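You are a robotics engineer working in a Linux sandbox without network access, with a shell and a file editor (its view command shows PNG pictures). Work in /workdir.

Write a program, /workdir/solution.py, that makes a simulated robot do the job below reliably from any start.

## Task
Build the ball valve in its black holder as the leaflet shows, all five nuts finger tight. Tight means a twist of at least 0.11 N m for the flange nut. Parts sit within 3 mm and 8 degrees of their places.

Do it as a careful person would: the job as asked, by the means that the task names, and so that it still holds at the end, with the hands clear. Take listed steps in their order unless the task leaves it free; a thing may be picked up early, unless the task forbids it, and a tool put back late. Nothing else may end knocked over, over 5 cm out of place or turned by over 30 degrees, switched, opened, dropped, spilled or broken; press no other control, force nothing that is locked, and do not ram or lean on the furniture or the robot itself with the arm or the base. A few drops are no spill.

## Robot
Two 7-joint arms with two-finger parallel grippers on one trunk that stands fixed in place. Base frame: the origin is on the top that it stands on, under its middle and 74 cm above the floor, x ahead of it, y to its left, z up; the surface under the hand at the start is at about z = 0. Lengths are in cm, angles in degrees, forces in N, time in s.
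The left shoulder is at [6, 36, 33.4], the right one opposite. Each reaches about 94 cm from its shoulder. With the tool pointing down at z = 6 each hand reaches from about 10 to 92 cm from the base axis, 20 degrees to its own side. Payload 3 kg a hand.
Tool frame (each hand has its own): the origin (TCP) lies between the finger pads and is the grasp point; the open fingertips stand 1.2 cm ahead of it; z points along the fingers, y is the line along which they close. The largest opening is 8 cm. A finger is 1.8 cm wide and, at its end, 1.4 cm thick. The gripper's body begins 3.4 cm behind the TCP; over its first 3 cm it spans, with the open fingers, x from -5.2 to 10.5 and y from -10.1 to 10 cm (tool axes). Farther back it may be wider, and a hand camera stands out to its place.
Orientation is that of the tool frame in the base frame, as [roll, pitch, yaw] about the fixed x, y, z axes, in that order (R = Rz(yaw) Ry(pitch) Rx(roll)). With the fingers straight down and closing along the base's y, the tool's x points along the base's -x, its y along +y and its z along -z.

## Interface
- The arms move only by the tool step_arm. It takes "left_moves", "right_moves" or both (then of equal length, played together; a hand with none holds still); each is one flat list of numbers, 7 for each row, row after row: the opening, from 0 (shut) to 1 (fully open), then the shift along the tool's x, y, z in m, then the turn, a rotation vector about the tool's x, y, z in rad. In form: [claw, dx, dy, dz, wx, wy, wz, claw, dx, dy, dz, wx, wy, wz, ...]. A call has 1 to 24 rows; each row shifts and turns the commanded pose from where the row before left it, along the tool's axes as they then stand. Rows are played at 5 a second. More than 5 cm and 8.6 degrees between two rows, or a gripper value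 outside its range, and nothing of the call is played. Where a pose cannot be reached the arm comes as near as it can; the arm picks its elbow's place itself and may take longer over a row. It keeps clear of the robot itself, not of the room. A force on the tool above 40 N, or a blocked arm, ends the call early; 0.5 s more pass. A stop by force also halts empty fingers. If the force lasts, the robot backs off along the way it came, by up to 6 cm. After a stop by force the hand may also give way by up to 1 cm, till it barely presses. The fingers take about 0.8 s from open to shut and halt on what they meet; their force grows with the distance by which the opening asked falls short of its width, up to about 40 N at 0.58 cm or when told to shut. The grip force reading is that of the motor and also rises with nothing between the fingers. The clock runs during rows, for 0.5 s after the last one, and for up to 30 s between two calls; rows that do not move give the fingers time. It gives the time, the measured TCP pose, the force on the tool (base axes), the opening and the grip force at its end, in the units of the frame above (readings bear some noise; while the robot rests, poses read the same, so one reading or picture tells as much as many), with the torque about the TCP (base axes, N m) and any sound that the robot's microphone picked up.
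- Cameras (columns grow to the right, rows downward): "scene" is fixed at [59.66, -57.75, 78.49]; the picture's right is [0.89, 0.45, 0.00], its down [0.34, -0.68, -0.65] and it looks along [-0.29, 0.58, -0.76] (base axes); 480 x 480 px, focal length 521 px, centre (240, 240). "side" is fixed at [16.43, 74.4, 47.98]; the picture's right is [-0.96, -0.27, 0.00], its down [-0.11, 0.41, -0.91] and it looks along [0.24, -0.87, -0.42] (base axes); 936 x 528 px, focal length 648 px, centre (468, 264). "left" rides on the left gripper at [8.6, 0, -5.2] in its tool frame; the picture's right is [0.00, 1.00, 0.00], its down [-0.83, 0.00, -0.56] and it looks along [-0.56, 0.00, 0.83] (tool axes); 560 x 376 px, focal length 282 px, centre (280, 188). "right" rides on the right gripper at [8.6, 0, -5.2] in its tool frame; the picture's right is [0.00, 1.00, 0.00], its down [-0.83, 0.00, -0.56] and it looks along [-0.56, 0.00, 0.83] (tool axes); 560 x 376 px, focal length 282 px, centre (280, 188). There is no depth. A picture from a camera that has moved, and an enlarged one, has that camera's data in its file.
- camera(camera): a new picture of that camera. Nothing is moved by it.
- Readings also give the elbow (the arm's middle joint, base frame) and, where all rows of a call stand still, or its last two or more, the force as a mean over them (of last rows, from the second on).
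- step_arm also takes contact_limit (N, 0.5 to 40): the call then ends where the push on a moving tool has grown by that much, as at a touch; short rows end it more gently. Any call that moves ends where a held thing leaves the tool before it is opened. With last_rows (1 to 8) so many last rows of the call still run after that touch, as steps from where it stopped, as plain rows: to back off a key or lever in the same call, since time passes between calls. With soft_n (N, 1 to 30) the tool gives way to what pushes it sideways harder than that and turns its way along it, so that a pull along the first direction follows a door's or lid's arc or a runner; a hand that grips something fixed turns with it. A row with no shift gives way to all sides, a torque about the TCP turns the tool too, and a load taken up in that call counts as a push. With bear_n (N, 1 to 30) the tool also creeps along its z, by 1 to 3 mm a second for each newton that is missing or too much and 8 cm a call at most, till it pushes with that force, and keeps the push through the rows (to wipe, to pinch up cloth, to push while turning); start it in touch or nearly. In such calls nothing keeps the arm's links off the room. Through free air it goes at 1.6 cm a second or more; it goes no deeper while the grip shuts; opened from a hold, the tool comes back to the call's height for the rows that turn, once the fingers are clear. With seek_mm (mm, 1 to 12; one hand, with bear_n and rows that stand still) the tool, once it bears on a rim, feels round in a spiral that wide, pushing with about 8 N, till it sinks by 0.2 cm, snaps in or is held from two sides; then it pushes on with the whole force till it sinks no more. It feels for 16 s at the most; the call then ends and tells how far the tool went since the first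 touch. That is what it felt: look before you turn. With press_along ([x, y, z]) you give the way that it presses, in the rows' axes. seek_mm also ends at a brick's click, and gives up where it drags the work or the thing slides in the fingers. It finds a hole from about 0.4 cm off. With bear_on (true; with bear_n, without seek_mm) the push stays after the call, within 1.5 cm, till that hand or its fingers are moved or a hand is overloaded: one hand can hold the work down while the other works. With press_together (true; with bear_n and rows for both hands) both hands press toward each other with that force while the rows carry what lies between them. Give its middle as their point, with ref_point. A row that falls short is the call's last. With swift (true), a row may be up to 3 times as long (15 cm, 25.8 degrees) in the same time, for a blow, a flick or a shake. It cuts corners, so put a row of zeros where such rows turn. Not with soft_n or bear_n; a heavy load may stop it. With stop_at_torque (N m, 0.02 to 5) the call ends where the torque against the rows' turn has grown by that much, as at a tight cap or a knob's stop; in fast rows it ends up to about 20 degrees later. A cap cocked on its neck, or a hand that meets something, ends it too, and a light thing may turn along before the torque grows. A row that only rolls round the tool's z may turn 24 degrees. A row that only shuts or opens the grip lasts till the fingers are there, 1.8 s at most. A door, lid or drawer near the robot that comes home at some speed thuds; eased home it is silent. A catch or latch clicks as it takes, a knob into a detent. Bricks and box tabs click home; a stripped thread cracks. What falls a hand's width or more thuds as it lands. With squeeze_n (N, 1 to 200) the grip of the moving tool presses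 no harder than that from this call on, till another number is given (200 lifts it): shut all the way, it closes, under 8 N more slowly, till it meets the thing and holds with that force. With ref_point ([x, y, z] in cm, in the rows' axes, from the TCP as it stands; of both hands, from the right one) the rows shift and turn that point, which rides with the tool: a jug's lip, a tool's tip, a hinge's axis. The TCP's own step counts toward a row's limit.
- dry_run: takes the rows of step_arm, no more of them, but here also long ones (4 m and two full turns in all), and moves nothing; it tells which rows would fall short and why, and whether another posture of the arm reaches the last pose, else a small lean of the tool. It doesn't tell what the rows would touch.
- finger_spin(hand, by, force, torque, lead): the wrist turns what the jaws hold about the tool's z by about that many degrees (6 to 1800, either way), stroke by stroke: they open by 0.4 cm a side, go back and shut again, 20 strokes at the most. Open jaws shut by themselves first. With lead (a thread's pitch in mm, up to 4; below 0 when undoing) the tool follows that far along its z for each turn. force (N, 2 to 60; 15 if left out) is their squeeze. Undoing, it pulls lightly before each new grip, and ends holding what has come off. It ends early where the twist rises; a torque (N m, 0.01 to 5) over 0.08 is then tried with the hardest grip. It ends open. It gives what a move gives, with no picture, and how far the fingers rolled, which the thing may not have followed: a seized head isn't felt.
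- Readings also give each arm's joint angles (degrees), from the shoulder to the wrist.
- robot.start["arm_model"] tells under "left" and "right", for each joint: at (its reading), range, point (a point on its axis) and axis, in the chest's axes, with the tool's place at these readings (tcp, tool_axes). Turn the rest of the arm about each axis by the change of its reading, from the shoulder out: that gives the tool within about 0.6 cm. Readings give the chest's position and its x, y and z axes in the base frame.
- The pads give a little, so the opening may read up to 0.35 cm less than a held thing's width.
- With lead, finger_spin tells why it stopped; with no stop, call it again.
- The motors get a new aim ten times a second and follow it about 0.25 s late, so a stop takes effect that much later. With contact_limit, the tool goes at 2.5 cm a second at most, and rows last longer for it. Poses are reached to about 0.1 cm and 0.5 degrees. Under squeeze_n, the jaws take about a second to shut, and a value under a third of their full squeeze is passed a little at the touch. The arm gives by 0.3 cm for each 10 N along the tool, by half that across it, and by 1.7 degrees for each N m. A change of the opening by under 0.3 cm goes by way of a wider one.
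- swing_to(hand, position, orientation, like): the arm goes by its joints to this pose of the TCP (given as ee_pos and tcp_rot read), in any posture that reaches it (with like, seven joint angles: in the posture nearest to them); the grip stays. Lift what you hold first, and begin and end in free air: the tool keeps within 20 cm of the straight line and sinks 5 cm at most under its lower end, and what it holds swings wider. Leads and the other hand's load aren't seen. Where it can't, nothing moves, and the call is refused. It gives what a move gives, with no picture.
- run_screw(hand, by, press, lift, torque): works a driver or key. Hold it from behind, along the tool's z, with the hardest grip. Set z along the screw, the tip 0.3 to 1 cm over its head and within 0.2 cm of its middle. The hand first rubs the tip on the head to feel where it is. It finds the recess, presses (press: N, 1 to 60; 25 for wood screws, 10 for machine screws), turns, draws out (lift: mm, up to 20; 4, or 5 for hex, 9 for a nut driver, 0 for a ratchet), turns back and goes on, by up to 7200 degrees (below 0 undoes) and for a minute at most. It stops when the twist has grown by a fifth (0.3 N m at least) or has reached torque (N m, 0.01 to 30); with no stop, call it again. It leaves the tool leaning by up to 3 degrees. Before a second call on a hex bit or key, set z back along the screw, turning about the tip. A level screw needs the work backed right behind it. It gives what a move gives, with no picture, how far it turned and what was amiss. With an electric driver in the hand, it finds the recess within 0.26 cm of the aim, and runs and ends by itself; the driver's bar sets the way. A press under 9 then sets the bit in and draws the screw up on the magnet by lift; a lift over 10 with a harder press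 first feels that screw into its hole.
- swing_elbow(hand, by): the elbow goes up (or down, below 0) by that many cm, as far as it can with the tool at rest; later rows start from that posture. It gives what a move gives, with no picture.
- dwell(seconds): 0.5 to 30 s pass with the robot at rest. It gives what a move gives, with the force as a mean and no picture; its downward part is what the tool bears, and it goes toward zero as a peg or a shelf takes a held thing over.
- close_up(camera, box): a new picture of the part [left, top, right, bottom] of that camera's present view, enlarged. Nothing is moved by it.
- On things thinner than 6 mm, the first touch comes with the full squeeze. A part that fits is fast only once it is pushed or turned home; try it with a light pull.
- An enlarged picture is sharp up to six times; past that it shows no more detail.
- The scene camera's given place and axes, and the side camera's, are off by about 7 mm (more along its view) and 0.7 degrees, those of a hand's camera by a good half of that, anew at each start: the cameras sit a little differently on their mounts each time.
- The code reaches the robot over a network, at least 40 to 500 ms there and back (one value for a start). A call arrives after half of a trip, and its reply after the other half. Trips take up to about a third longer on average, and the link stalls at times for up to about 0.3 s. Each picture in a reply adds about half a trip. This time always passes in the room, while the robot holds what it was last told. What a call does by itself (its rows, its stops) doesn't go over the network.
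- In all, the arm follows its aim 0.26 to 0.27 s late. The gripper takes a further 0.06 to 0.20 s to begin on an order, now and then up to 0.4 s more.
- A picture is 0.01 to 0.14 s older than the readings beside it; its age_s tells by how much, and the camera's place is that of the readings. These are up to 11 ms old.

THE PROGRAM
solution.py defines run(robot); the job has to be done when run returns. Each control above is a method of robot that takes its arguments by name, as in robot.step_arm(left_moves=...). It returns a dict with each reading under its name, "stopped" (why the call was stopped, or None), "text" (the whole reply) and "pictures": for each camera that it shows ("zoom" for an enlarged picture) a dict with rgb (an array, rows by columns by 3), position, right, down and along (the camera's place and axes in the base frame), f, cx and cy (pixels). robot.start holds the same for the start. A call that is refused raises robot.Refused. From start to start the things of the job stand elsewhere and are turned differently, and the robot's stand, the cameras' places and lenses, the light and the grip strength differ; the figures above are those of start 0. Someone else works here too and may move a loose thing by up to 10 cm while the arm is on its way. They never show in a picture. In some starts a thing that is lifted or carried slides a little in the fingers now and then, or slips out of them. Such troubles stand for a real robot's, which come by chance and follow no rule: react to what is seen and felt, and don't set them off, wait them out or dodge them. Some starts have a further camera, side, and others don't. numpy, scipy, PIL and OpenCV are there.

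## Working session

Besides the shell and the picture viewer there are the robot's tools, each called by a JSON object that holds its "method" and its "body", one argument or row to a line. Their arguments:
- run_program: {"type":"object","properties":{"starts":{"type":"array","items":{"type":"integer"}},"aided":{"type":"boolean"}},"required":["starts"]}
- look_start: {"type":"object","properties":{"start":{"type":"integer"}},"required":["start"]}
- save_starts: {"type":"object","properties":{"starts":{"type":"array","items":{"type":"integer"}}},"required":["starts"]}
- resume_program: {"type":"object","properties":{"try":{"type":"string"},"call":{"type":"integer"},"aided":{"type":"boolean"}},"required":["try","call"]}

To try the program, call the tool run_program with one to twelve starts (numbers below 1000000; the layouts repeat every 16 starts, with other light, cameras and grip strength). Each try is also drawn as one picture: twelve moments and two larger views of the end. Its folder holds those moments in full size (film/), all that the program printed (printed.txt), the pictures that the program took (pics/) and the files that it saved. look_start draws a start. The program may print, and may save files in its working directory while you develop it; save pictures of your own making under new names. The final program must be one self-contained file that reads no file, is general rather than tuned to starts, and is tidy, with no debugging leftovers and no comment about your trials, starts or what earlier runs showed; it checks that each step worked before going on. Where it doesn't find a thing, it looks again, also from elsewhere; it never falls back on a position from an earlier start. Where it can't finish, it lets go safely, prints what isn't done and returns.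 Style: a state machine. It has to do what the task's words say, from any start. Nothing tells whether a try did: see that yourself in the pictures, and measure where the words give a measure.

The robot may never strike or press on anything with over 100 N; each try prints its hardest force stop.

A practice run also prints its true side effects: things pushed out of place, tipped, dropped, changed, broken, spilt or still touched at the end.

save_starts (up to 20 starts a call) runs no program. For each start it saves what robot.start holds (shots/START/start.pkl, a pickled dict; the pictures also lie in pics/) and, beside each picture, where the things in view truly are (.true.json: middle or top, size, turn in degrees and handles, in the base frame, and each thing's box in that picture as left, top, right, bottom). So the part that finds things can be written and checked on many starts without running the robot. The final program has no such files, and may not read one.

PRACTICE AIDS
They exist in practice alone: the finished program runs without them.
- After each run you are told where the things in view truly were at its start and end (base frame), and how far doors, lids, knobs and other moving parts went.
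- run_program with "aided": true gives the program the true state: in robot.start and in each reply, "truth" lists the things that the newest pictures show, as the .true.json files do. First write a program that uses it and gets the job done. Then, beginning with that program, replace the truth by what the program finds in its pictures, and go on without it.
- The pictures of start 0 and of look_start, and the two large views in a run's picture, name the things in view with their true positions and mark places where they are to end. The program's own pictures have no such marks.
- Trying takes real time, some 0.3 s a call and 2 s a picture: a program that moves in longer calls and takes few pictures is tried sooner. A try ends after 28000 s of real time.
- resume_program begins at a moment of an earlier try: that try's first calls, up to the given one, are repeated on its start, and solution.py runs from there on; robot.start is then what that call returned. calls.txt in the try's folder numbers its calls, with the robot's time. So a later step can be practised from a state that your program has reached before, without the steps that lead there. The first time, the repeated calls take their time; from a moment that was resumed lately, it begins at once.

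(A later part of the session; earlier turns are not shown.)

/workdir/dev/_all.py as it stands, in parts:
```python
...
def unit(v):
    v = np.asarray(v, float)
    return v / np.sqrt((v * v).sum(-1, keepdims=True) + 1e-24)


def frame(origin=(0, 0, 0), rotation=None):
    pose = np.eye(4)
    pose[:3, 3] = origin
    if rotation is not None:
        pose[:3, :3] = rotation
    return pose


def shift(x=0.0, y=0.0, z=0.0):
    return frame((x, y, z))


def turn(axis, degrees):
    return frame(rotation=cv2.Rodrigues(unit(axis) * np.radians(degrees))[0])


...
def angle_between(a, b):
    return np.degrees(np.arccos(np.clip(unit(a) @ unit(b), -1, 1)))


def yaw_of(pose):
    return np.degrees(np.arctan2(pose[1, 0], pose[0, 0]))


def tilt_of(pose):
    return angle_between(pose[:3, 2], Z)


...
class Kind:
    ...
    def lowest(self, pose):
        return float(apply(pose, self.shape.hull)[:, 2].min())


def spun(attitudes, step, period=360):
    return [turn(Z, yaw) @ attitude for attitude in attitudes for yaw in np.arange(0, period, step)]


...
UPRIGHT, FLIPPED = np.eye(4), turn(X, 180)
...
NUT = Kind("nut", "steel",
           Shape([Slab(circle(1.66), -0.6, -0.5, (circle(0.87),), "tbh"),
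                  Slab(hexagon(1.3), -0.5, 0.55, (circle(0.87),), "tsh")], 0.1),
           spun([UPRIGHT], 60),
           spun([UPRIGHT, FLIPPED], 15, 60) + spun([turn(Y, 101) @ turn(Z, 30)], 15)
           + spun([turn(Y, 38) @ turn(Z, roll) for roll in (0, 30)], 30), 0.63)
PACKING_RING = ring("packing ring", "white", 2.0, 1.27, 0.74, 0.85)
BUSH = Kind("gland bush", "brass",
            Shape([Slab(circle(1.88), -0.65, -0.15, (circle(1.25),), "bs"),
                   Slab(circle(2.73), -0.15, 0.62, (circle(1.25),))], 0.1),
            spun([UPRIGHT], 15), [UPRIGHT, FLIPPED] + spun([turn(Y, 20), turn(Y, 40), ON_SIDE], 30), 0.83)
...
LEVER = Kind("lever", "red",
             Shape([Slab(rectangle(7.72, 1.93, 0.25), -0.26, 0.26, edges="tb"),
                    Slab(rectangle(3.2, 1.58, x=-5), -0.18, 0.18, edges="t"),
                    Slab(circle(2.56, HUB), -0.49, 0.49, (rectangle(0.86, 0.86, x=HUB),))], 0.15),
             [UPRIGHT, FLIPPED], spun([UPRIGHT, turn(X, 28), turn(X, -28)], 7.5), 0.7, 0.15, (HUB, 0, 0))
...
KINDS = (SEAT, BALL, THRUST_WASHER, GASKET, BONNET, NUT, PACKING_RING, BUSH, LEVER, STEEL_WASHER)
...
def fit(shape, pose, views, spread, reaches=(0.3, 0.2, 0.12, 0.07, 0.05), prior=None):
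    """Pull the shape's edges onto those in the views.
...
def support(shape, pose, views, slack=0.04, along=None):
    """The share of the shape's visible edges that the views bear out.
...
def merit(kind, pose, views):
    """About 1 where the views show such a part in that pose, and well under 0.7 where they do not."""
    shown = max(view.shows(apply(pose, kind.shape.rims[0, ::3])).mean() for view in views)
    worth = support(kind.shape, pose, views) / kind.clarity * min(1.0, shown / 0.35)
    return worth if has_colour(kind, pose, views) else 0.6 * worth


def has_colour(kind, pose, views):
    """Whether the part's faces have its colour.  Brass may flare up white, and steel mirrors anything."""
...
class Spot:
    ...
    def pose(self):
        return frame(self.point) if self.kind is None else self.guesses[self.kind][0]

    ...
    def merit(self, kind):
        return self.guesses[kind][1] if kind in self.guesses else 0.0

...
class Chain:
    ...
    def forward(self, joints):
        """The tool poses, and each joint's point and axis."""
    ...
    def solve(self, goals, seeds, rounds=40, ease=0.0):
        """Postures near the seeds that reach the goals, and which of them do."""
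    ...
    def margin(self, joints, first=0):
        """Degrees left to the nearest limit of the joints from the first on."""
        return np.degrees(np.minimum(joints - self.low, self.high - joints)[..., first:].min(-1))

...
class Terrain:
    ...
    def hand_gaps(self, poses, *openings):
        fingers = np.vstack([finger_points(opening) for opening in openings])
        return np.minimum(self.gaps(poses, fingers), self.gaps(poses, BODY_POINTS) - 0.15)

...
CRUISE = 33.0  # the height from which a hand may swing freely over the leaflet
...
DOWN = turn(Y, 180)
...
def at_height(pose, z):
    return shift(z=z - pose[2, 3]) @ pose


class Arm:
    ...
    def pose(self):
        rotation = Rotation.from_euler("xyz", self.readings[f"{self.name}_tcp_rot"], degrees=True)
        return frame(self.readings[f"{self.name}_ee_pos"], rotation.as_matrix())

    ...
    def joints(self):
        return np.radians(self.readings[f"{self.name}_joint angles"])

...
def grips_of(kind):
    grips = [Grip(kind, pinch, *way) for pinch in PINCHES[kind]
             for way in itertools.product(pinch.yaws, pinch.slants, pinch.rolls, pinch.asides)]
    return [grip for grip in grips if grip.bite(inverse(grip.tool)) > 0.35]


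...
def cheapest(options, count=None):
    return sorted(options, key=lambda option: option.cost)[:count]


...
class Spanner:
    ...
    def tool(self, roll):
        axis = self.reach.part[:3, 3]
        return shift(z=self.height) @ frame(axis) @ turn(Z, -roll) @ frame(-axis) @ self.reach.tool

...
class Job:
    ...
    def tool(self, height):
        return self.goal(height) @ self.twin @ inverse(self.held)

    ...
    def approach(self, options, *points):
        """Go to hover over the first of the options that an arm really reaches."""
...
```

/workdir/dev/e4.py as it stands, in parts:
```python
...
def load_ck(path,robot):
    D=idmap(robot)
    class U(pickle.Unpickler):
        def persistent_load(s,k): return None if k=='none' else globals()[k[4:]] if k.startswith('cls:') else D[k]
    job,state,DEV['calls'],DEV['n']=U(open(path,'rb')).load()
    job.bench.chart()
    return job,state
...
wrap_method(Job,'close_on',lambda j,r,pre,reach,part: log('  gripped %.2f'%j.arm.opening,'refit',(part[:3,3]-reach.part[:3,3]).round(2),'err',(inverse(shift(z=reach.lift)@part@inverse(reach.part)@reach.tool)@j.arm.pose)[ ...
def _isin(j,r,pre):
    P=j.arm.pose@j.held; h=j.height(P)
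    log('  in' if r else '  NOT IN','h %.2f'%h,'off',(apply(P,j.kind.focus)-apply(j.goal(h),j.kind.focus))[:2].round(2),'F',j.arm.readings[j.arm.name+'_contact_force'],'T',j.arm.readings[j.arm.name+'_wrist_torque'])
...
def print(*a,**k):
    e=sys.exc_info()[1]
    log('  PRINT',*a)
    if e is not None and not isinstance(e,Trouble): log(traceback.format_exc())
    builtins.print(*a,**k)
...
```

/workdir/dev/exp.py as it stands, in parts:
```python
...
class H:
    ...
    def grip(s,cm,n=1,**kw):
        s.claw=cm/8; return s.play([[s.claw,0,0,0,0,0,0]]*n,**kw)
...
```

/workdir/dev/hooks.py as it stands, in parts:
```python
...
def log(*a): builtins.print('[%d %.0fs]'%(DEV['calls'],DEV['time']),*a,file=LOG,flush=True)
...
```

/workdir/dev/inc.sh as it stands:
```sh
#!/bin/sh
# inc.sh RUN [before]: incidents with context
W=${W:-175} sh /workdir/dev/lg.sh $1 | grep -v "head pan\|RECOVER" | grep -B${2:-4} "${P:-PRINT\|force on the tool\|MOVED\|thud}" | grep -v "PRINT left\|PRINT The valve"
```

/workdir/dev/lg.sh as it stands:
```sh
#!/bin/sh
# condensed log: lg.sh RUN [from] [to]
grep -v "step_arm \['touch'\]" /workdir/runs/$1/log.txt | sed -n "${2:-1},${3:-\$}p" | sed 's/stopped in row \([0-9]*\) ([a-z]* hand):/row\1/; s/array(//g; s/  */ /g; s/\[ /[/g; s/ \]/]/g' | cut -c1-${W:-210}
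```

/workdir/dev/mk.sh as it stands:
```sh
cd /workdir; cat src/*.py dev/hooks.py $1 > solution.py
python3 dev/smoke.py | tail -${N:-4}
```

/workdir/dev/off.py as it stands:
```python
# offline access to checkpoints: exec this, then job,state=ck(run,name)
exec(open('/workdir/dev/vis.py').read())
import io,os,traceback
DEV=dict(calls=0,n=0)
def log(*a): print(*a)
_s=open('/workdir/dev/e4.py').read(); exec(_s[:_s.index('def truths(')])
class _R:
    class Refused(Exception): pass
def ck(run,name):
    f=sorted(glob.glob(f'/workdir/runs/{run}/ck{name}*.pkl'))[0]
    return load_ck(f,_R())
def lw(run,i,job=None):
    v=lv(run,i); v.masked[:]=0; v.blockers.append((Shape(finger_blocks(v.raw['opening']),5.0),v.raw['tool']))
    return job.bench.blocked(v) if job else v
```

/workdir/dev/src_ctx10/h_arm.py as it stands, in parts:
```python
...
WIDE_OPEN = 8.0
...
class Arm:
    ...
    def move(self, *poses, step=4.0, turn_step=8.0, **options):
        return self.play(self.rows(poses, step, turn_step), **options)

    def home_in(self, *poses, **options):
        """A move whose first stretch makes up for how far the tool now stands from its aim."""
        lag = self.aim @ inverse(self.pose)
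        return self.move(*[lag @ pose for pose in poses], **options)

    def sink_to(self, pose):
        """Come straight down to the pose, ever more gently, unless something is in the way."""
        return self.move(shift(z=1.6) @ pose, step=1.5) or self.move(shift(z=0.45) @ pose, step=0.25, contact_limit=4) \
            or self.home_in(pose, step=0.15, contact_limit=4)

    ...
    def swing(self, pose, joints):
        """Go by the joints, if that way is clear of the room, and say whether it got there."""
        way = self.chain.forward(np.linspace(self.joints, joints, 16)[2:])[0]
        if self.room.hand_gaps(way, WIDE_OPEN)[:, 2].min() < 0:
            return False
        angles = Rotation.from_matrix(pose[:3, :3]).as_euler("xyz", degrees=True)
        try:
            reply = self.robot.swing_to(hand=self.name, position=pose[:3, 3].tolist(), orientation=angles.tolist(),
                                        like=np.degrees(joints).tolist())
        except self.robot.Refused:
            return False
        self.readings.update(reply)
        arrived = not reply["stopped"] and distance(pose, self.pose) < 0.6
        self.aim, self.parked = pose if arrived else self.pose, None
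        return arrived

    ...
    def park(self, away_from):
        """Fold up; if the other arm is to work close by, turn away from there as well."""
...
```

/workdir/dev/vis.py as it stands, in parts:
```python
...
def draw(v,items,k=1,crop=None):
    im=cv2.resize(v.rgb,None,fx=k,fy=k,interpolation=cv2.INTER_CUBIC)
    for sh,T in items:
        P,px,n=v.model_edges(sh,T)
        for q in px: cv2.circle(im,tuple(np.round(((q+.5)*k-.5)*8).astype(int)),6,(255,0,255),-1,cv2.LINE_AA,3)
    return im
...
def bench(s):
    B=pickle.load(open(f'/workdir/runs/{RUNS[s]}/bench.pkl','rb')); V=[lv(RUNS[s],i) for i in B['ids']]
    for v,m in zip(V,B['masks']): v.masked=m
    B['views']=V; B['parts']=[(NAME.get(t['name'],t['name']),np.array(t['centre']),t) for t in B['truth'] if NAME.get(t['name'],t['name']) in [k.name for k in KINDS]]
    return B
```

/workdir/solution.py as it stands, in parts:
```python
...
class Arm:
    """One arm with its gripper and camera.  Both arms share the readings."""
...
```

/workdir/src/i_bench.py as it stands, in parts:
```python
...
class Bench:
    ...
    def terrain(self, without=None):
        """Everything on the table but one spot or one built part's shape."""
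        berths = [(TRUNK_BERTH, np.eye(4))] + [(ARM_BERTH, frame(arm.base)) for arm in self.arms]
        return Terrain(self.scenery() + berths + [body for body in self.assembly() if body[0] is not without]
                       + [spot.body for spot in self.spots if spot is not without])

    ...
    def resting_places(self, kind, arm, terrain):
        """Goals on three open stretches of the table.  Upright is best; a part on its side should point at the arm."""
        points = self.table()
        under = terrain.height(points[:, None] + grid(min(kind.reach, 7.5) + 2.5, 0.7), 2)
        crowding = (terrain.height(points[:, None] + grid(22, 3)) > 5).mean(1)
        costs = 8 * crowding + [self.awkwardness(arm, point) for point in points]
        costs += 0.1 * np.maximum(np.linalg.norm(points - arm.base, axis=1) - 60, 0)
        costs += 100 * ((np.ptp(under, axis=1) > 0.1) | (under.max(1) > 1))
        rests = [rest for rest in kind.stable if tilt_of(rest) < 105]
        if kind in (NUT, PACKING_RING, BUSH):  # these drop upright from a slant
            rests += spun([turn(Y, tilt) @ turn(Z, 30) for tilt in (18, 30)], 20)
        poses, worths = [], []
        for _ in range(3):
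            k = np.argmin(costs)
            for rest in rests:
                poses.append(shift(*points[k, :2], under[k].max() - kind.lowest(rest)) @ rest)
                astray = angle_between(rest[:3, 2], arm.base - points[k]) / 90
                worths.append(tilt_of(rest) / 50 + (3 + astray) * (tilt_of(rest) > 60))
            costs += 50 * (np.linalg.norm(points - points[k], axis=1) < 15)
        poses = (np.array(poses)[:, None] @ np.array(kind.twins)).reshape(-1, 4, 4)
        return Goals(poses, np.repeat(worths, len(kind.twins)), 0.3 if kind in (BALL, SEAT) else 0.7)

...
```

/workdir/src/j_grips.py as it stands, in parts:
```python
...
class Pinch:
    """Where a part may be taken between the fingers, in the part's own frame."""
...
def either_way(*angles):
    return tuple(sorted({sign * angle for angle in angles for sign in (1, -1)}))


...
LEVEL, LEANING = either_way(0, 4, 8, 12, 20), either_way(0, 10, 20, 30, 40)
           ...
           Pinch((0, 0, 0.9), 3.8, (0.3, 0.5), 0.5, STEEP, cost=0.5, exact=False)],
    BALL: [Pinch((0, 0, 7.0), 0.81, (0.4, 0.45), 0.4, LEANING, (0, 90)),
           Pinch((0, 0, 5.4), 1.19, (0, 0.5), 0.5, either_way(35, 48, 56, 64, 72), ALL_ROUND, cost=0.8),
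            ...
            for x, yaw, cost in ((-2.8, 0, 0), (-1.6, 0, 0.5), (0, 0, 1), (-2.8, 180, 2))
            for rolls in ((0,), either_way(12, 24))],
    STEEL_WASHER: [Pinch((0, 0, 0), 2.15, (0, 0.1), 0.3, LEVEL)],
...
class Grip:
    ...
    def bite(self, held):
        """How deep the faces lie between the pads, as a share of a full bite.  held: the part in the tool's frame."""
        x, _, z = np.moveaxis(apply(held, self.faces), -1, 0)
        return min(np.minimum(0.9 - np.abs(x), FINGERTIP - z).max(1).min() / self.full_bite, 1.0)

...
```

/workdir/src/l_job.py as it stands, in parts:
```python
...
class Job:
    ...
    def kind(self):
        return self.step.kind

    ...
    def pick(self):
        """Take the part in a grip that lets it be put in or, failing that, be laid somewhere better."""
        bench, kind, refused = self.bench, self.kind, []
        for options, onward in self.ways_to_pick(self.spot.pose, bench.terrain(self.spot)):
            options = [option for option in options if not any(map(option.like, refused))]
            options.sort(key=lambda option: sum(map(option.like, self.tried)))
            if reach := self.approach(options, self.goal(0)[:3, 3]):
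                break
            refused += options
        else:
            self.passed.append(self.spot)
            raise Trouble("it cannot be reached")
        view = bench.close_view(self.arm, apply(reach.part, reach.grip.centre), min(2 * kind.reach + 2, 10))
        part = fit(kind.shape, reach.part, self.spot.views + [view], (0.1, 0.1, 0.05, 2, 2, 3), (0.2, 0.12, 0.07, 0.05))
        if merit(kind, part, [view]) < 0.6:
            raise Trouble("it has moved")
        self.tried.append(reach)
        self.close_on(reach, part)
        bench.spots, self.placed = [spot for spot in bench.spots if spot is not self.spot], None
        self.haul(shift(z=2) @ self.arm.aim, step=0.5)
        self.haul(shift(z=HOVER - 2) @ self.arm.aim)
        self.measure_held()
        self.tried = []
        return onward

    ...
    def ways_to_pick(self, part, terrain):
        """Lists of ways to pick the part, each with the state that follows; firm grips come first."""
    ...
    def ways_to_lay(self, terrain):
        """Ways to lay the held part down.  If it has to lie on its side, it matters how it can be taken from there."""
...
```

```bash
cd /workdir; sed -n 155,162p runs/023_start35/calls.txt | cut -c1-250; ls runs/023_start35 | grep -v "pkl" ; W=200 sh dev/lg.sh 023_start35 | awk '{n=substr($1,2)+0} n>=165 && n<=182'; W=200 sh dev/lg.sh 023_start36 | awk '{n=substr($1,2)+0} n>=165 && n<=182'
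```

```text
155 252.9 s close_up
156 254.0 s step_arm
157 255.6 s step_arm
158 256.8 s step_arm
159 258.2 s step_arm
160 259.4 s step_arm
161 261.2 s step_arm
162 262.8 s swing_to
calls.txt
film
film.png
log.txt
pics
printed.txt
solution.py
[165 265s] examine ball True [49, 50] [-7.02 -13.55 2.4] yaw -137.5 tilt 0.4 {'ball': 1.17} | ball [-7. -13.5 5.8] y41 t0
[165 265s] PICK ball cpu 64 real 364 rss 289
[168 272s] approach 6 #0 right cost 0.3 lean 0 yaw -138 lift 0.00 w 0.81
[173 277s] gripped 0.79 refit [0.02 -0.02 0.03] err [-0.01 -0.03 -0.07] F [-0.8, 0.7, 0.5]
[176 279s] held v52 same [-0.01 -0. 7.92] open 0.79 | [0.1 0. 4.5]
[176 279s] CARRY ball cpu 65 real 373 rss 289
[180 285s] held v53 same [-0.01 -0. 7.92] open 0.79 | [0. 0.1 4.6]
[180 285s] INSERT ball cpu 66 real 377 rss 289
[165 271s] examine ball True [50, 51] [-35.44 5.11 3.18] yaw -161.1 tilt 0.0 {'ball': 1.11} | ball [-35.5 5. 6.6] y-161 t0
[165 271s] PICK ball cpu 57 real 345 rss 286
[168 278s] approach 6 #0 left cost 1.0 lean 0 yaw -71 lift 0.00 w 0.81
[173 284s] gripped 0.79 refit [-0. 0. -0.01] err [0.14 -0.16 -0.05] F [0.8, 0.3, 2.1]
[176 286s] held v53 same [-0.11 0. 7.9] open 0.79 | [-0.1 -0. 4.5]
[176 286s] CARRY ball cpu 58 real 354 rss 286
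[180 291s] held v54 same [-0.11 0. 7.9] open 0.79 | [-0.1 0. 4.5]
[180 291s] INSERT ball cpu 58 real 359 rss 286
```

```bash
cd /workdir; python3 - <<'E'
from dev.sub import sub
sub('dev/e4.py',"def _isin(","""_so=Arm.set_opening
def set_opening(a,o):
    r=_so(a,o)
    if o==0: log('  shut -> %.2f G %.0f'%(a.opening,a.readings[a.name+'_grasp_force']),a.readings[a.name+'_contact_force'])
    return r
Arm.set_opening=set_opening
def _isin(""")
E
ls runs/023_start35/ck015* runs/023_start36/ck015*; cat > dev/e5.py <<'E'
def run(robot):
    a=robot.step_arm(right_moves=[0,0,0,0,0,0,0]*2); builtins.print(a['text'])
    r=robot.camera(camera='right'); cv2.imwrite('a.png',r['pictures']['right']['rgb'][...,::-1])
    a=robot.step_arm(right_moves=[0,0,0,0,0,0,0]*2); builtins.print(a['right_opening'])
E
cat src/*.py dev/hooks.py dev/e5.py > solution.py
```

```text
runs/023_start35/ck0151_pick.pkl
runs/023_start36/ck0151_pick.pkl
```

{"method": "resume_program", "body": {
  "try": "023_start35",
  "call": 158,
  "aided": true
}}

```text
start 35: the program ran to its end; ended at 252 s after 3 calls; force stops 0; side effects: bv ball is still touched; picture: runs/024_start35/film.png
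truly, at the start (base frame, cm): valve seat middle [24.5, 22.5, 2.7], turned -90.0 degrees; valve seat middle [24.5, 29.0, 2.7], turned -90.0 degrees; valve ball middle [17.5, 13.0, 5.8], turned -48.0 degrees; thrust washer middle [32.0, 22.5, 1.8], turned -90.0 degrees; bonnet gasket middle [33.5, 33.8, 1.7], turned -90.0 degrees; valve bonnet middle [20.7, -34.1, 2.2], turned -71.0 degrees; packing ring middle [30.3, -21.5, 1.2], turned -95.0 degrees; gland bush middle [35.2, -8.9, 1.4], turned 21.0 degrees; valve lever middle [36.1, -18.9, 1.7], turned -79.0 degrees; steel washer middle [38.8, 24.2, 0.9], turned -92.0 degrees; flange nut middle [8.0, 8.5, 0.6], turned -54.0 degrees; flange nut middle [45.7, -36.6, 0.6], turned -68.0 degrees; flange nut middle [17.7, -24.9, 0.8], turned -96.0 degrees; flange nut middle [50.3, -20.3, 0.6], turned -21.0 degrees; flange nut middle [29.0, -40.6, 0.6], turned -18.0 degrees; leaflet middle [58.1, 4.7, 13.3], turned -89.0 degrees
truly, at the end (base frame, cm): valve seat middle [31.0, 8.0, 4.0], turned -90.0 degrees; valve seat middle [31.0, 4.2, 4.0], turned -90.0 degrees; valve ball middle [17.5, 13.0, 5.8], turned -48.0 degrees; thrust washer middle [32.0, 22.5, 1.8], turned -90.0 degrees; bonnet gasket middle [33.5, 33.8, 1.7], turned -90.0 degrees; valve bonnet middle [20.7, -34.1, 2.2], turned -71.0 degrees; packing ring middle [30.3, -21.5, 1.2], turned -95.0 degrees; gland bush middle [35.2, -8.9, 1.4], turned 21.0 degrees; valve lever middle [36.1, -18.9, 1.7], turned -79.0 degrees; steel washer middle [38.8, 24.2, 0.9], turned -92.0 degrees; flange nut middle [8.0, 8.5, 0.6], turned -54.0 degrees; flange nut middle [45.7, -36.6, 0.6], turned -68.0 degrees; flange nut middle [17.7, -24.9, 0.8], turned -96.0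 degrees; flange nut middle [50.3, -20.3, 0.6], turned -21.0 degrees; flange nut middle [29.0, -40.6, 0.6], turned -18.0 degrees; ball valve housing middle [31.0, 6.0, 5.0], turned -90.0 degrees
time: 251.0
left_ee_pos: [-13.59, 75.15, 73.07]
left_tcp_rot: [-179.8, 0.1, -63.6]
left_contact_force: [0.8, -0.6, 0.4]
left_mean force: [0.0, -0.01, 0.03]
left_wrist_torque: [0.04, 0.02, 0.02]
left_opening: 8.03
left_grasp_force: 0.1
left_joint angles: [-112.3, -0.2, -4.4, 55.4, 0.2, 124.7, -0.1]
left_elbow: [2.37, 43.27, 64.9]
right_ee_pos: [17.44, 13.1, 10.08]
right_tcp_rot: [-179.8, 0.3, -47.1]
right_contact_force: [-0.5, 0.3, -0.1]
right_mean force: [0.18, 0.18, 0.34]
right_wrist_torque: [0.05, 0.01, 0.03]
right_opening: 1.09
right_grasp_force: 42.1
right_joint angles: [62.1, 17.1, 13.7, 136.7, -8.6, 26.7, -49.9]
right_elbow: [12.36, -19.96, 61.45]
right joints allow a turn about the tool's z of: [210.0, -190.0]
chest position: [-0.01, -0.0, 33.4]
chest axes: [[1.0, 0.0, 0.0], [0.0, 1.0, 0.0], [0.0, 0.0, 1.0]]
1.09
```

```bash
cd /workdir; export OMP_NUM_THREADS=1; cat > dev/t1.py <<'E'
exec(open('/workdir/dev/off.py').read())
for K in KINDS:
    g=cheapest(grips_of(K))[0]; print(K.name,'tips z',(g.tool@[0,0,1.2,1])[2].round(2),'lowest',K.lowest(UPRIGHT))
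j,_=ck('023_start35','0151'); print(j.spot.pose[:3,3])
j,_=ck('023_start35','0160'); print([ (a.aim[:3,3],a.pose[:3,3]) for a in j.bench.arms])
E
python3 dev/t1.py; ls runs/023_start35/ck016*; for s in 32 35 36 39 40 41 44 46; do grep -o "gripped.*" runs/023_start$s/log.txt | sed 's/.*err \[//; s/\].*//' | awk '{printf "%s ",$3}'; echo; done
```

```text
seat tips z 0.9 lowest -1.9
ball tips z 6.65 lowest -2.39
thrust washer tips z -0.45 lowest -0.135
gasket tips z -0.5 lowest -0.1
bonnet tips z 1.4 lowest -0.75
nut tips z -0.2 lowest -0.6
packing ring tips z -0.22 lowest -0.37
gland bush tips z -0.05 lowest -0.65
lever tips z -0.6 lowest -0.49
steel washer tips z -0.3 lowest -0.1
[17.43  13.018  2.371]
[(array([-13.566,  75.158,  73.087]), array([-13.55,  75.16,  73.09])), (array([17.478, 13.02 , 10.167]), array([17.48, 13.04, 10.1 ]))]
runs/023_start35/ck0160_find.pkl
runs/023_start35/ck0165_pick.pkl
-0.01 -0.05 -0.04 -0.02 -0.06 -0.03 0.03 -0.01 0. -0.03 -0.02 -0.06 -0. -0.02 0.02 -0.07 
-0.02 -0.01 -0.07 -0.2 0.05 -0. -0.18 0.06 -0.03 -0.05 -0.01 -0.05 0.01 0.01 
-0.04 0.02 -0.05 -0.06 -0.07 0.05 -0. 0.07 0.01 -0.01 -0.07 -0.12 -0.04 0.01 0.15 -0.13 -0.03 0.01 
-0.05 0.06 -0.22 -0.12 -0.06 0.09 0.07 -0.05 -0.14 -0.11 -0.02 -0.03 
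-0.08 0.02 0.02 -0.13 0.03 0.06 0.11 -0.1 -0.09 0.06 -0.01 0.03 0.03 -0.22 -0.12 
0.06 -0.02 -0.03 0.03 -0.08 0.03 -0.03 -0.01 0.03 -0.04 -0.02 0.04 0.02 -0.16 0.02 
-0.01 0.06 -0.06 -0.04 0.01 -0.04 -0.02 0.02 -0.02 -0. -0.01 -0.02 0.08 -0.05 -0.16 -0.05 
-0.01 -0.02 -0.07 0.05 -0.02 0.02 0.01 -0.06 0.01 0.06 0.03 -0.07 0.06 -0.05 -0.19 0.04 0. 0.04 
```

```bash
cd /workdir; export OMP_NUM_THREADS=1; cat > dev/t1.py <<'E'
exec(open('/workdir/dev/off.py').read())
import re,collections
R=collections.defaultdict(list)
for run in sorted(glob.glob('runs/02[23]_*')):
    run=run[5:]
    for f in sorted(glob.glob(f'runs/{run}/ck*_pick.pkl')):
        try: j,_=load_ck(f,_R())
        except Exception as e: print(e); continue
        n=DEV['n']+1
        if not os.path.exists(f'runs/{run}/v{n:03d}.pkl'): continue
        v=lw(run,n,j); K=j.kind
        if v.raw['tool'][2,3]>22: continue
        P=fit(K.shape,j.spot.pose,j.spot.views+[v],(.1,.1,.05,2,2,3),(.2,.12,.07,.05)); m=merit(K,P,[v])
        off=[merit(K,fit(K.shape,shift(*d)@P,[v],(.03,.03,.02,1,1,1),(.1,.05)),[v]) for d in ((1,0),(0,1),(-.6,-.6))]
        R[K.name].append((round(m,2),run[-2:],n,has_colour(K,P,[v]),round(max(off),2)))
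for k,r in R.items(): print(k,sorted(r)[:4],'off',sorted(x[4] for x in r)[-4:])
E
python3 dev/t1.py | sed 's/np.True_/T/g; s/np.False_/F/g'
```

```text
seat [(0.57, '36', 32, T, 0.6), (0.73, '35', 34, T, 0.87), (0.8, '31', 41, T, 0.73), (0.83, '27', 34, T, 0.89)] off [1.13, 1.14, 1.14, 1.2]
ball [(0.71, '22', 79, T, 0.37), (0.94, '41', 52, T, 0.23), (0.95, '22', 82, T, 0.24), (0.96, '27', 49, True, 0.52)] off [0.39, 0.42, 0.52, 0.83]
thrust washer [(0.74, '36', 59, T, 0.16), (0.81, '46', 56, T, 0.07), (0.85, '41', 59, T, 0.27), (0.89, '21', 57, T, 0.11)] off [0.24, 0.27, 0.29, 0.33]
gasket [(0.62, '41', 67, T, 0.28), (0.62, '44', 76, T, 0.6), (0.83, '36', 67, T, 0.62), (0.84, '21', 65, T, 0.29)] off [0.67, 0.67, 0.67, 0.71]
bonnet [(0.63, '41', 77, T, 0.51), (0.7, '21', 77, T, 0.28), (0.7, '44', 84, T, 0.29), (0.76, '18', 74, T, 0.21)] off [0.42, 0.45, 0.51, 0.7]
nut [(0.82, '44', 222, T, 0.29), (0.88, '46', 211, True, 0.41), (0.89, '35', 132, T, 0.43), (0.91, '21', 150, T, 0.25)] off [0.49, 0.49, 0.49, 0.52]
packing ring [(0.66, '35', 186, T, 0.16), (0.84, '35', 177, T, 0.32), (0.85, '36', 179, T, 0.24), (1.0, '44', 180, T, 0.28)] off [0.26, 0.28, 0.3, 0.32]
gland bush [(0.0, '39', 181, F, 0.05), (0.17, '44', 191, F, 0.25), (0.38, '44', 188, F, 0.19), (0.64, '44', 194, F, 0.22)] off [0.32, 0.33, 0.34, 0.41]
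lever [(0.73, '21', 200, T, 0.48), (0.8, '35', 209, T, 0.47), (0.86, '36', 204, T, 0.4), (0.95, '29', 179, T, 0.85)] off [0.85, 0.86, 0.92, 0.94]
steel washer [(0.66, '41', 186, T, 0.13), (0.84, '40', 186, T, 0.2), (0.86, '22', 258, T, 0.3), (0.87, '29', 193, T, 0.22)] off [0.23, 0.23, 0.3, 0.34]
```

```bash
cd /workdir; export OMP_NUM_THREADS=1; cat > dev/t1.py <<'E'
exec(open('/workdir/dev/off.py').read())
ims=[]
for run,c in (('023_start44','0733'),('023_start44','0746'),('023_start36','0081'),('023_start41',None)):
    if c is None: c=[f[-13:-9] for f in sorted(glob.glob(f'runs/{run}/ck*_pick.pkl'))][4]
    j,_=ck(run,c); v=lw(run,DEV['n']+1,j); K=j.kind
    P=fit(K.shape,j.spot.pose,j.spot.views+[v],(.1,.1,.05,2,2,3),(.2,.12,.07,.05))
    print(K.name,merit(K,P,[v]),support(K.shape,P,[v])/K.clarity,support(K.shape,P,[v],.08)/K.clarity)
    ims.append(draw(v,[(K.shape,P)]))
cv2.imwrite('v/a.png',np.vstack([np.hstack(ims[:2]),np.hstack(ims[2:])])[...,::-1])
E
python3 dev/t1.py
```

```text
gland bush 0.37564648676419365 0.6260774779403228 0.9766452007234396
gland bush 0.1660068701352681 0.2766781168921135 0.6291837003259121
seat 0.5737852629075443 0.5737852629075443 0.9735381489059243
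gasket 0.6181391180378465 0.6181391180378465 1.055367524458557
```

View /workdir/v/a.png

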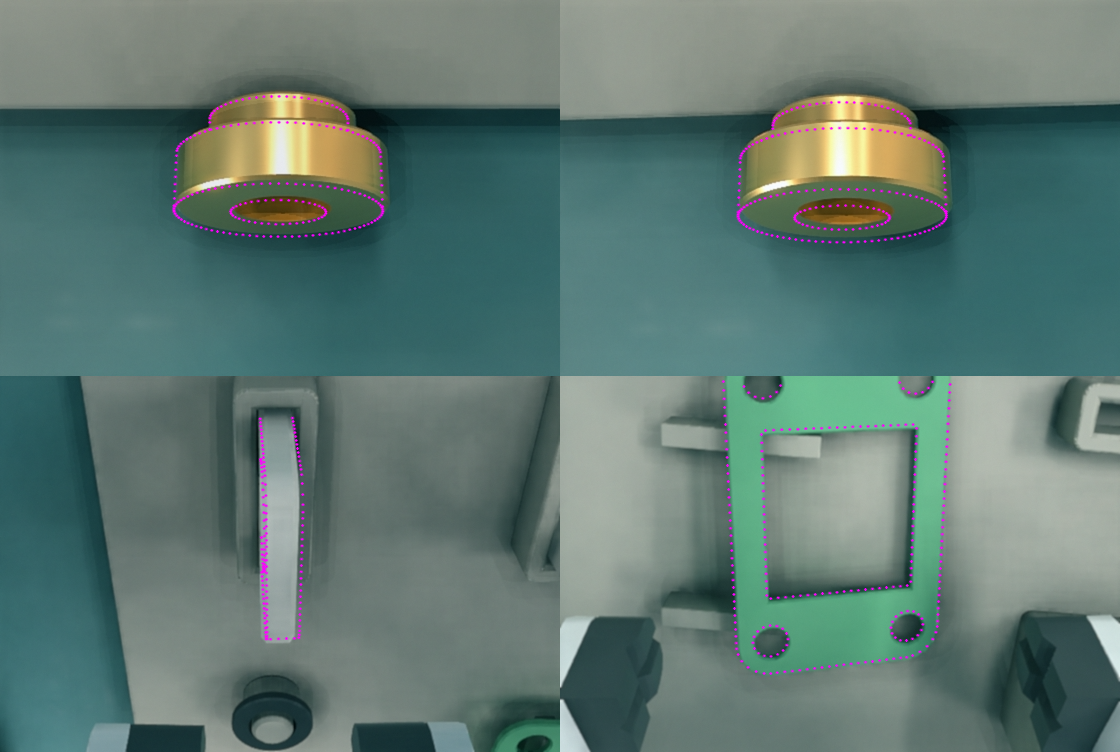

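```bash
cd /workdir; python3 - <<'E'
from dev.sub import sub
sub('src/l_job.py','if merit(kind, part, [view]) < 0.6:','if support(kind.shape, part, [view], 0.1) < 0.6 * kind.clarity:')
sub('src/j_grips.py','Pinch((0, 0, 7.0), 0.81, (0.4, 0.45), 0.4, LEANING, (0, 90))','Pinch((0, 0, 7.0), 0.81, (0.4, 0.45), 0.2, LEANING, (0, 90))')
sub('src/j_grips.py','for rolls in ((0,), either_way(12, 24))]','for rolls in ((0,), either_way(12, 22, 32))]')
sub('src/i_bench.py','''        if kind in (NUT, PACKING_RING, BUSH):  # these drop upright from a slant
            rests += spun([turn(Y, tilt) @ turn(Z, 30) for tilt in (18, 30)], 20)
''','''        if kind in (NUT, PACKING_RING, BUSH):  # these drop upright from a slant
            rests += spun([turn(Y, tilt) @ turn(Z, 30) for tilt in (18, 30)], 20)
        if kind is LEVER:
            rests += spun([turn(X, 22), turn(X, -22)], 20)
''')
sub('src/h_arm.py','''        """Come straight down to the pose, ever more gently, unless something is in the way."""
        return self.move(shift(z=1.6) @ pose, step=1.5) or self.move(shift(z=0.45) @ pose, step=0.25, contact_limit=4) \\
            or self.home_in(pose, step=0.15, contact_limit=4)''','''        """Come down to the pose in the plane of the pads, ever more gently, unless something is in the way."""
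        up = unit(Z - pose[2, 1] * pose[:3, 1])
        return self.move(frame(1.6 * up) @ pose, step=1.5) \\
            or self.move(frame(0.45 * up) @ pose, step=0.25, contact_limit=4) \\
            or self.home_in(pose, step=0.15, contact_limit=4)''')
E
export OMP_NUM_THREADS=1; cat > dev/t1.py <<'E'
exec(open('/workdir/dev/off.py').read())
for run,c in (('023_start35','0828'),('023_start35','0832'),('023_start39','0784'),('023_start32','0792')):
    f=[f for f in sorted(glob.glob(f'runs/{run}/ck*_pick.pkl')) if abs(int(f[-13:-9])-int(c))<5][0]
    j,_=load_ck(f,_R()); b=j.bench; T=b.terrain(j.spot); t=time.time()
    for n,(P,on) in enumerate(j.ways_to_pick(j.spot.pose,T)):
        print(run,n,'%.0fs'%(time.time()-t),['%.1f l%d roll%d lift%.2f bite%.1f x%.1f'%(p.cost,angle_between(p.tool[:3,2],-Z),np.degrees(np.arcsin(p.tool[2,1])),p.lift,p.grip.bite(p.held),p.grip.centre[0]) for p in P[:3]])
        if P: break
    p=P[0]; j.arm,j.grip,j.held=p.arm,p.grip,p.held
    print([('%.1f t%d lift%.2f'%(o.cost,tilt_of(o.part),o.lift)) for o in j.ways_to_lay(T)[:3]])
E
python3 dev/t1.py;  W=220 sh dev/lg.sh 023_start35 | awk '{n=substr($1,2)+0} n>=389 && n<=393';  W=220 sh dev/lg.sh 023_start35 | grep -A6 "examine nut True.*-2\.[0-9]* -2[23]"| tail -8
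```

```text
023_start35 0 1s []
023_start35 1 2s ['4.9 l7 roll7 lift0.49 bite0.7 x0.0', '5.7 l20 roll-2 lift0.55 bite0.6 x0.0', '5.7 l19 roll-2 lift0.53 bite0.7 x-1.6']
['0.5 t21 lift0.00', '0.5 t21 lift0.00', '0.6 t21 lift0.00']
023_start35 0 0s []
023_start35 1 1s ['4.9 l7 roll7 lift0.49 bite0.7 x0.0', '5.7 l20 roll-2 lift0.55 bite0.6 x0.0', '5.7 l19 roll-2 lift0.53 bite0.7 x-1.6']
['0.5 t21 lift0.00', '0.5 t21 lift0.00', '0.6 t21 lift0.00']
023_start39 0 0s []
023_start39 1 1s ['4.6 l20 roll0 lift0.39 bite0.8 x-1.6', '4.7 l9 roll-9 lift0.51 bite0.7 x0.0', '4.9 l1 roll0 lift0.28 bite1.0 x0.0']
['1.1 t21 lift0.51', '1.1 t21 lift0.51', '1.1 t21 lift0.51']
[389 685s] examine nut True [102, 103] [-2.5 -23.02 0.62] yaw -111.8 tilt 0.0 {'nut': 1.15} | nut [-2.5 -23. 0.6] y35 t0
[389 685s] PICK nut cpu 89 real 774 rss 290
[393 693s] approach 2 None
[393 693s] approach 0 None
[393 693s] approach 0 None
[393 693s] approach 0 None
[393 693s] PRINT nut: it cannot be reached
[393 693s] RECOVER nut cpu 94 real 783 rss 313
[393 693s] FIND nut cpu 94 real 783 rss 313
--
[505 920s] examine nut True [130, 131] [-2.51 -23. 0.6] yaw -108.8 tilt 0.0 {'nut': 1.01} | nut [-2.5 -23. 0.6] y35 t0
[505 920s] PICK nut cpu 112 real 1034 rss 313
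[508 927s] approach 4 #0 right cost 2.0 lean 10 yaw -139 lift 0.00 w 1.30
[513 932s] gripped 1.26 refit [-0. 0. -0.03] err [-0.1 0.09 -0.03] F [0.6, 0.8, 0.3]
[516 934s] held v133 same [0.25 0. 1.03] open 1.26 | [0.1 0. 1.]
[516 934s] CARRY nut cpu 113 real 1047 rss 313
[520 940s] held v134 same [0.25 0. 1.03] open 1.26 | [0.2 -0. 1.] [3.8 1.8 2.9]Traceback (most recent call last):
  File "/workdir/dev/t1.py", line 3, in <module>
    f=[f for f in sorted(glob.glob(f'runs/{run}/ck*_pick.pkl')) if abs(int(f[-13:-9])-int(c))<5][0]
      ~~~~~~~~~~~~~~~~~~~~~~~~~~~~~~~~~~~~~~~~~~~~~~~~~~~~~~~~~~~~~~~~~~~~~~~~~~~~~~~~~~~~~~~~~~^^^
IndexError: list index out of range
```

```bash
cd /workdir; export OMP_NUM_THREADS=1; sed -n 389,395p runs/023_start35/calls.txt; cat > dev/t1.py <<'E'
exec(open('/workdir/dev/off.py').read())
for c in ('0389','0505'):
    j,_=ck('023_start35',c); b=j.bench; T=b.terrain(j.spot)
    print([(s.kind and s.kind.name,s.point.round()) for s in b.spots if np.linalg.norm(s.point-j.spot.point)<15])
    for n,(P,on) in enumerate(j.ways_to_pick(j.spot.pose,T)):
        for p in P:
            a=p.arm; o=[]
            for height in (CRUISE, CRUISE - 6, CRUISE - 12):
                high=at_height(p.raised,height); (q,),(r,)=a.chain.solve(high[None],p.joints[None])
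                way=a.chain.forward(np.linspace(a.joints,q,16)[2:])[0]
                o.append((bool(r),int(a.chain.margin(q)),round(float(b.room.hand_gaps(way,8)[:,2].min()),1),round(float(b.room.hand_gaps(high[None],8)[:,2].min()),1)))
            print(c,n,a.name,'%.1f l%d yaw%d'%(p.cost,angle_between(p.tool[:3,2],-Z),yaw_of(p.tool@DOWN)),o)
        if n==1: break
E
python3 dev/t1.py
```

```text
389 684.7 s close_up
390 690.1 s swing_to
391 691.3 s swing_to
392 692.1 s swing_to
393 693.0 s swing_to
394 700.8 s swing_to
395 700.9 s close_up
[('nut', array([8., 9., 1.])), (None, array([ 8., -0.,  1.])), (None, array([8., 5., 1.]))]
0389 0 right 2.0 l10 yaw98 [(True, 43, -22.8, 31.3), (True, 38, -27.9, 25.3), (True, 35, -31.9, 19.3)]
0389 0 right 2.1 l10 yaw-111 [(True, 41, 28.2, 28.2), (True, 38, 22.2, 22.2), (True, 34, 16.2, 16.2)]
0389 1 right 1.4 l10 yaw-111 [(True, 41, 28.2, 28.2), (True, 38, 22.2, 22.2), (True, 34, 16.2, 16.2)]
0389 1 right 1.4 l10 yaw98 [(True, 43, -22.8, 31.3), (True, 38, -27.9, 25.3), (True, 35, -31.9, 19.3)]
[('nut', array([8., 9., 1.])), (None, array([ 8., -0.,  1.])), (None, array([8., 5., 1.]))]
0505 0 right 2.0 l10 yaw-138 [(True, 41, 28.1, 28.1), (True, 36, 22.1, 22.1), (True, 33, 16.1, 16.1)]
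0505 0 right 2.0 l9 yaw101 [(True, 43, -22.9, 28.7), (True, 38, -28.0, 22.7), (True, 35, -33.0, 16.7)]
0505 0 right 2.1 l9 yaw-78 [(True, 14, 28.1, 28.1), (True, 15, 22.1, 22.1), (True, 17, 16.1, 16.1)]
0505 0 right 3.3 l39 yaw41 [(True, 58, 23.7, 31.5), (True, 54, 20.3, 25.5), (True, 51, 17.6, 19.5)]
0505 1 right 1.4 l9 yaw-108 [(True, 39, 28.2, 28.2), (True, 38, 22.2, 22.2), (True, 35, 16.2, 16.2)]
0505 1 right 1.5 l9 yaw101 [(True, 43, -22.9, 28.7), (True, 38, -28.0, 22.7), (True, 35, -33.0, 16.7)]
0505 1 right 2.6 l39 yaw41 [(True, 58, 23.7, 31.5), (True, 54, 20.3, 25.5), (True, 51, 17.6, 19.5)]
```

```bash
cd /workdir; python3 - <<'E'
from dev.sub import sub
sub('src/h_arm.py','''        """Go by the joints, if that way is clear of the room, and say whether it got there."""
        way = self.chain.forward(np.linspace(self.joints, joints, 16)[2:])[0]
        if self.room.hand_gaps(way, WIDE_OPEN)[:, 2].min() < 0:
            return False
        angles''','''        """Go by the joints, by way of more open air if the room is in the way, and say whether it got there."""
        ends = np.array([self.pose, pose])
        ends[:, :3, 3] += 15 * unit(self.base * [1, 0.5, 0] + [32, 0, 42] - ends[:, :3, 3])
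        detours = self.chain.solve(ends, np.array([self.joints, joints]))[0]
        for route in ([], detours[1:], detours[:1], detours):
            stops = [self.joints, *route, joints]
            way = np.vstack([np.linspace(a, b, 16)[2:] for a, b in zip(stops, stops[1:])])
            if self.room.hand_gaps(self.chain.forward(way)[0], WIDE_OPEN)[:, 2].min() >= 0:
                return all(self.leap(self.chain.forward(via[None])[0][0], via) for via in route) and self.leap(pose, joints)
        return False

    def leap(self, pose, joints):
        angles''')
E
export OMP_NUM_THREADS=1; cat > dev/t1.py <<'E'
exec(open('/workdir/dev/off.py').read())
def leap(a,pose,joints):
    print('   leap',a.name,pose[:3,3].round(),np.degrees(joints).round()); r=a.readings; n=a.name
    r[n+'_joint angles']=np.degrees(joints); r[n+'_ee_pos']=pose[:3,3]; r[n+'_tcp_rot']=Rotation.from_matrix(pose[:3,:3]).as_euler('xyz',degrees=True); a.aim=pose; a.parked=None; return True
Arm.leap=leap; Arm.can_move=lambda *a:True; Arm.move=lambda *a,**k:None
for k in (0,1):
    j,_=ck('023_start35','0389'); b=j.bench; T=b.terrain(j.spot)
    P,on=next(j.ways_to_pick(j.spot.pose,T))
    print(j.approach(P[k:k+1]) is not None)
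    j.arm.park(j.arm.base+50*X)
E
python3 dev/t1.py; for s in 32 35 41; do grep REFUSED runs/023_start$s/log.txt | cut -c1-150 | head -13; done
```

```text
   leap right [ 28. -13.  38.] [ 55. -44.  -7. 150.  -5.  74. -66.]
   leap right [ 8.  9. 33.] [ 75. -12.  13. 130.   1.  71. -12.]
True
   leap right [ 24. -41.  70.] [-15. -45.   0. 100.   0. 125.   0.]
   leap right [ 8.  9. 33.] [  62.  -13.   23.  130.    8.   71. -167.]
True
   leap right [ 18. -17.  60.] [ 87. -54. -12. 121. -11. 112. -11.]
   leap right [  7. -17.  70.] [ 87. -45.   0. 100.   0. 125.   0.]
   leap right [ 24. -41.  70.] [-15. -45.   0. 100.   0. 125.   0.]
[247 461s] REFUSED swing_to left [ 24.1 -28.6  33. ] it found no way there; nothing moved
[249 465s] REFUSED swing_to left [ 24.1 -28.6  33. ] it found no way there; nothing moved
[249 465s] REFUSED swing_to left [  6.4 -19.5  33. ] it found no way there; nothing moved
[28 42s] REFUSED swing_to right [17.6 16.  33. ] it found no way there; nothing moved
[30 46s] REFUSED swing_to right [17.6 16.  33. ] it found no way there; nothing moved
[85 157s] REFUSED swing_to left [-9.4 47.2 69.7] it found no way there; nothing moved
[85 157s] REFUSED swing_to left [-9.4 47.2 69.7] it found no way there; nothing moved
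[85 157s] REFUSED swing_to left [-9.4 47.2 69.7] it found no way there; nothing moved
[87 162s] REFUSED swing_to left [-9.4 47.2 69.7] it found no way there; nothing moved
[89 164s] REFUSED swing_to left [-9.4 47.2 69.7] it found no way there; nothing moved
[214 358s] REFUSED swing_to right [22.5 39.  33. ] it found no way there; nothing moved
[293 482s] REFUSED swing_to left [ 26.2 -37.4  33. ] it found no way there; nothing moved
[295 488s] REFUSED swing_to left [ 26.2 -37.4  33. ] it found no way there; nothing moved
[299 494s] REFUSED swing_to left [ 27.1 -40.3  27. ] it found no way there; nothing moved
[301 501s] REFUSED swing_to left [ 27.1 -40.3  27. ] it found no way there; nothing moved
[301 501s] REFUSED swing_to left [ 27.1 -40.3  27. ] it found no way there; nothing moved
[303 503s] REFUSED swing_to left [ 27.1 -40.3  27. ] it found no way there; nothing moved
[303 503s] REFUSED swing_to left [ 27.1 -40.3  27. ] it found no way there; nothing moved
[305 504s] REFUSED swing_to left [ 27.1 -40.3  27. ] it found no way there; nothing moved
[305 504s] REFUSED swing_to left [ 27.1 -40.3  27. ] it found no way there; nothing moved
[307 506s] REFUSED swing_to left [ 27.1 -40.3  27. ] it found no way there; nothing moved
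[307 506s] REFUSED swing_to left [ 27.1 -40.3  27. ] it found no way there; nothing moved
[309 508s] REFUSED swing_to left [ 27.1 -40.3  27. ] it found no way there; nothing moved
```

```bash
cd /workdir; sh dev/mk.sh dev/e4.py; python3 dev/lint.py | tail -4; export OMP_NUM_THREADS=1; (python3 dev/plan4.py 0 2 7 > /tmp/a.txt 2>&1 & python3 dev/plan4.py 10 11 15 > /tmp/b.txt 2>&1; wait); cat /tmp/a.txt /tmp/b.txt | cut -c1-300
```

```text
[7 0s] RECOVER seat cpu 1 real 1 rss 103
[7 0s]   PRINT left: 15 sim 0 cpu 1

unused globals []
unused methods []
unknown attrs []
long lines [758, 1432] 2469
0 15s 
2 16s gask t6 w0 1/2.5r l2 bite0.9 1s | bonn t5 w0 6/1.0l l5 bite1.0 4s | glan t32 w0 4/1.4l l3 bite1.0 1s
7 13s 
10 18s nut t0 w0 6/2.9l l29 bite1.0 1s
11 19s ball t99 w1 5/7.6l l8 bite1.0 2s (6s) >t99 drop0.0 at[-30.  23.] t99 w0 3/3.0l l27 bite1.0 0s | gask t11 w0 1/4.8r l1 bite0.6 1s | leve t7 w0 3/2.0l l7 bite1.0 1s
15 14s 
```

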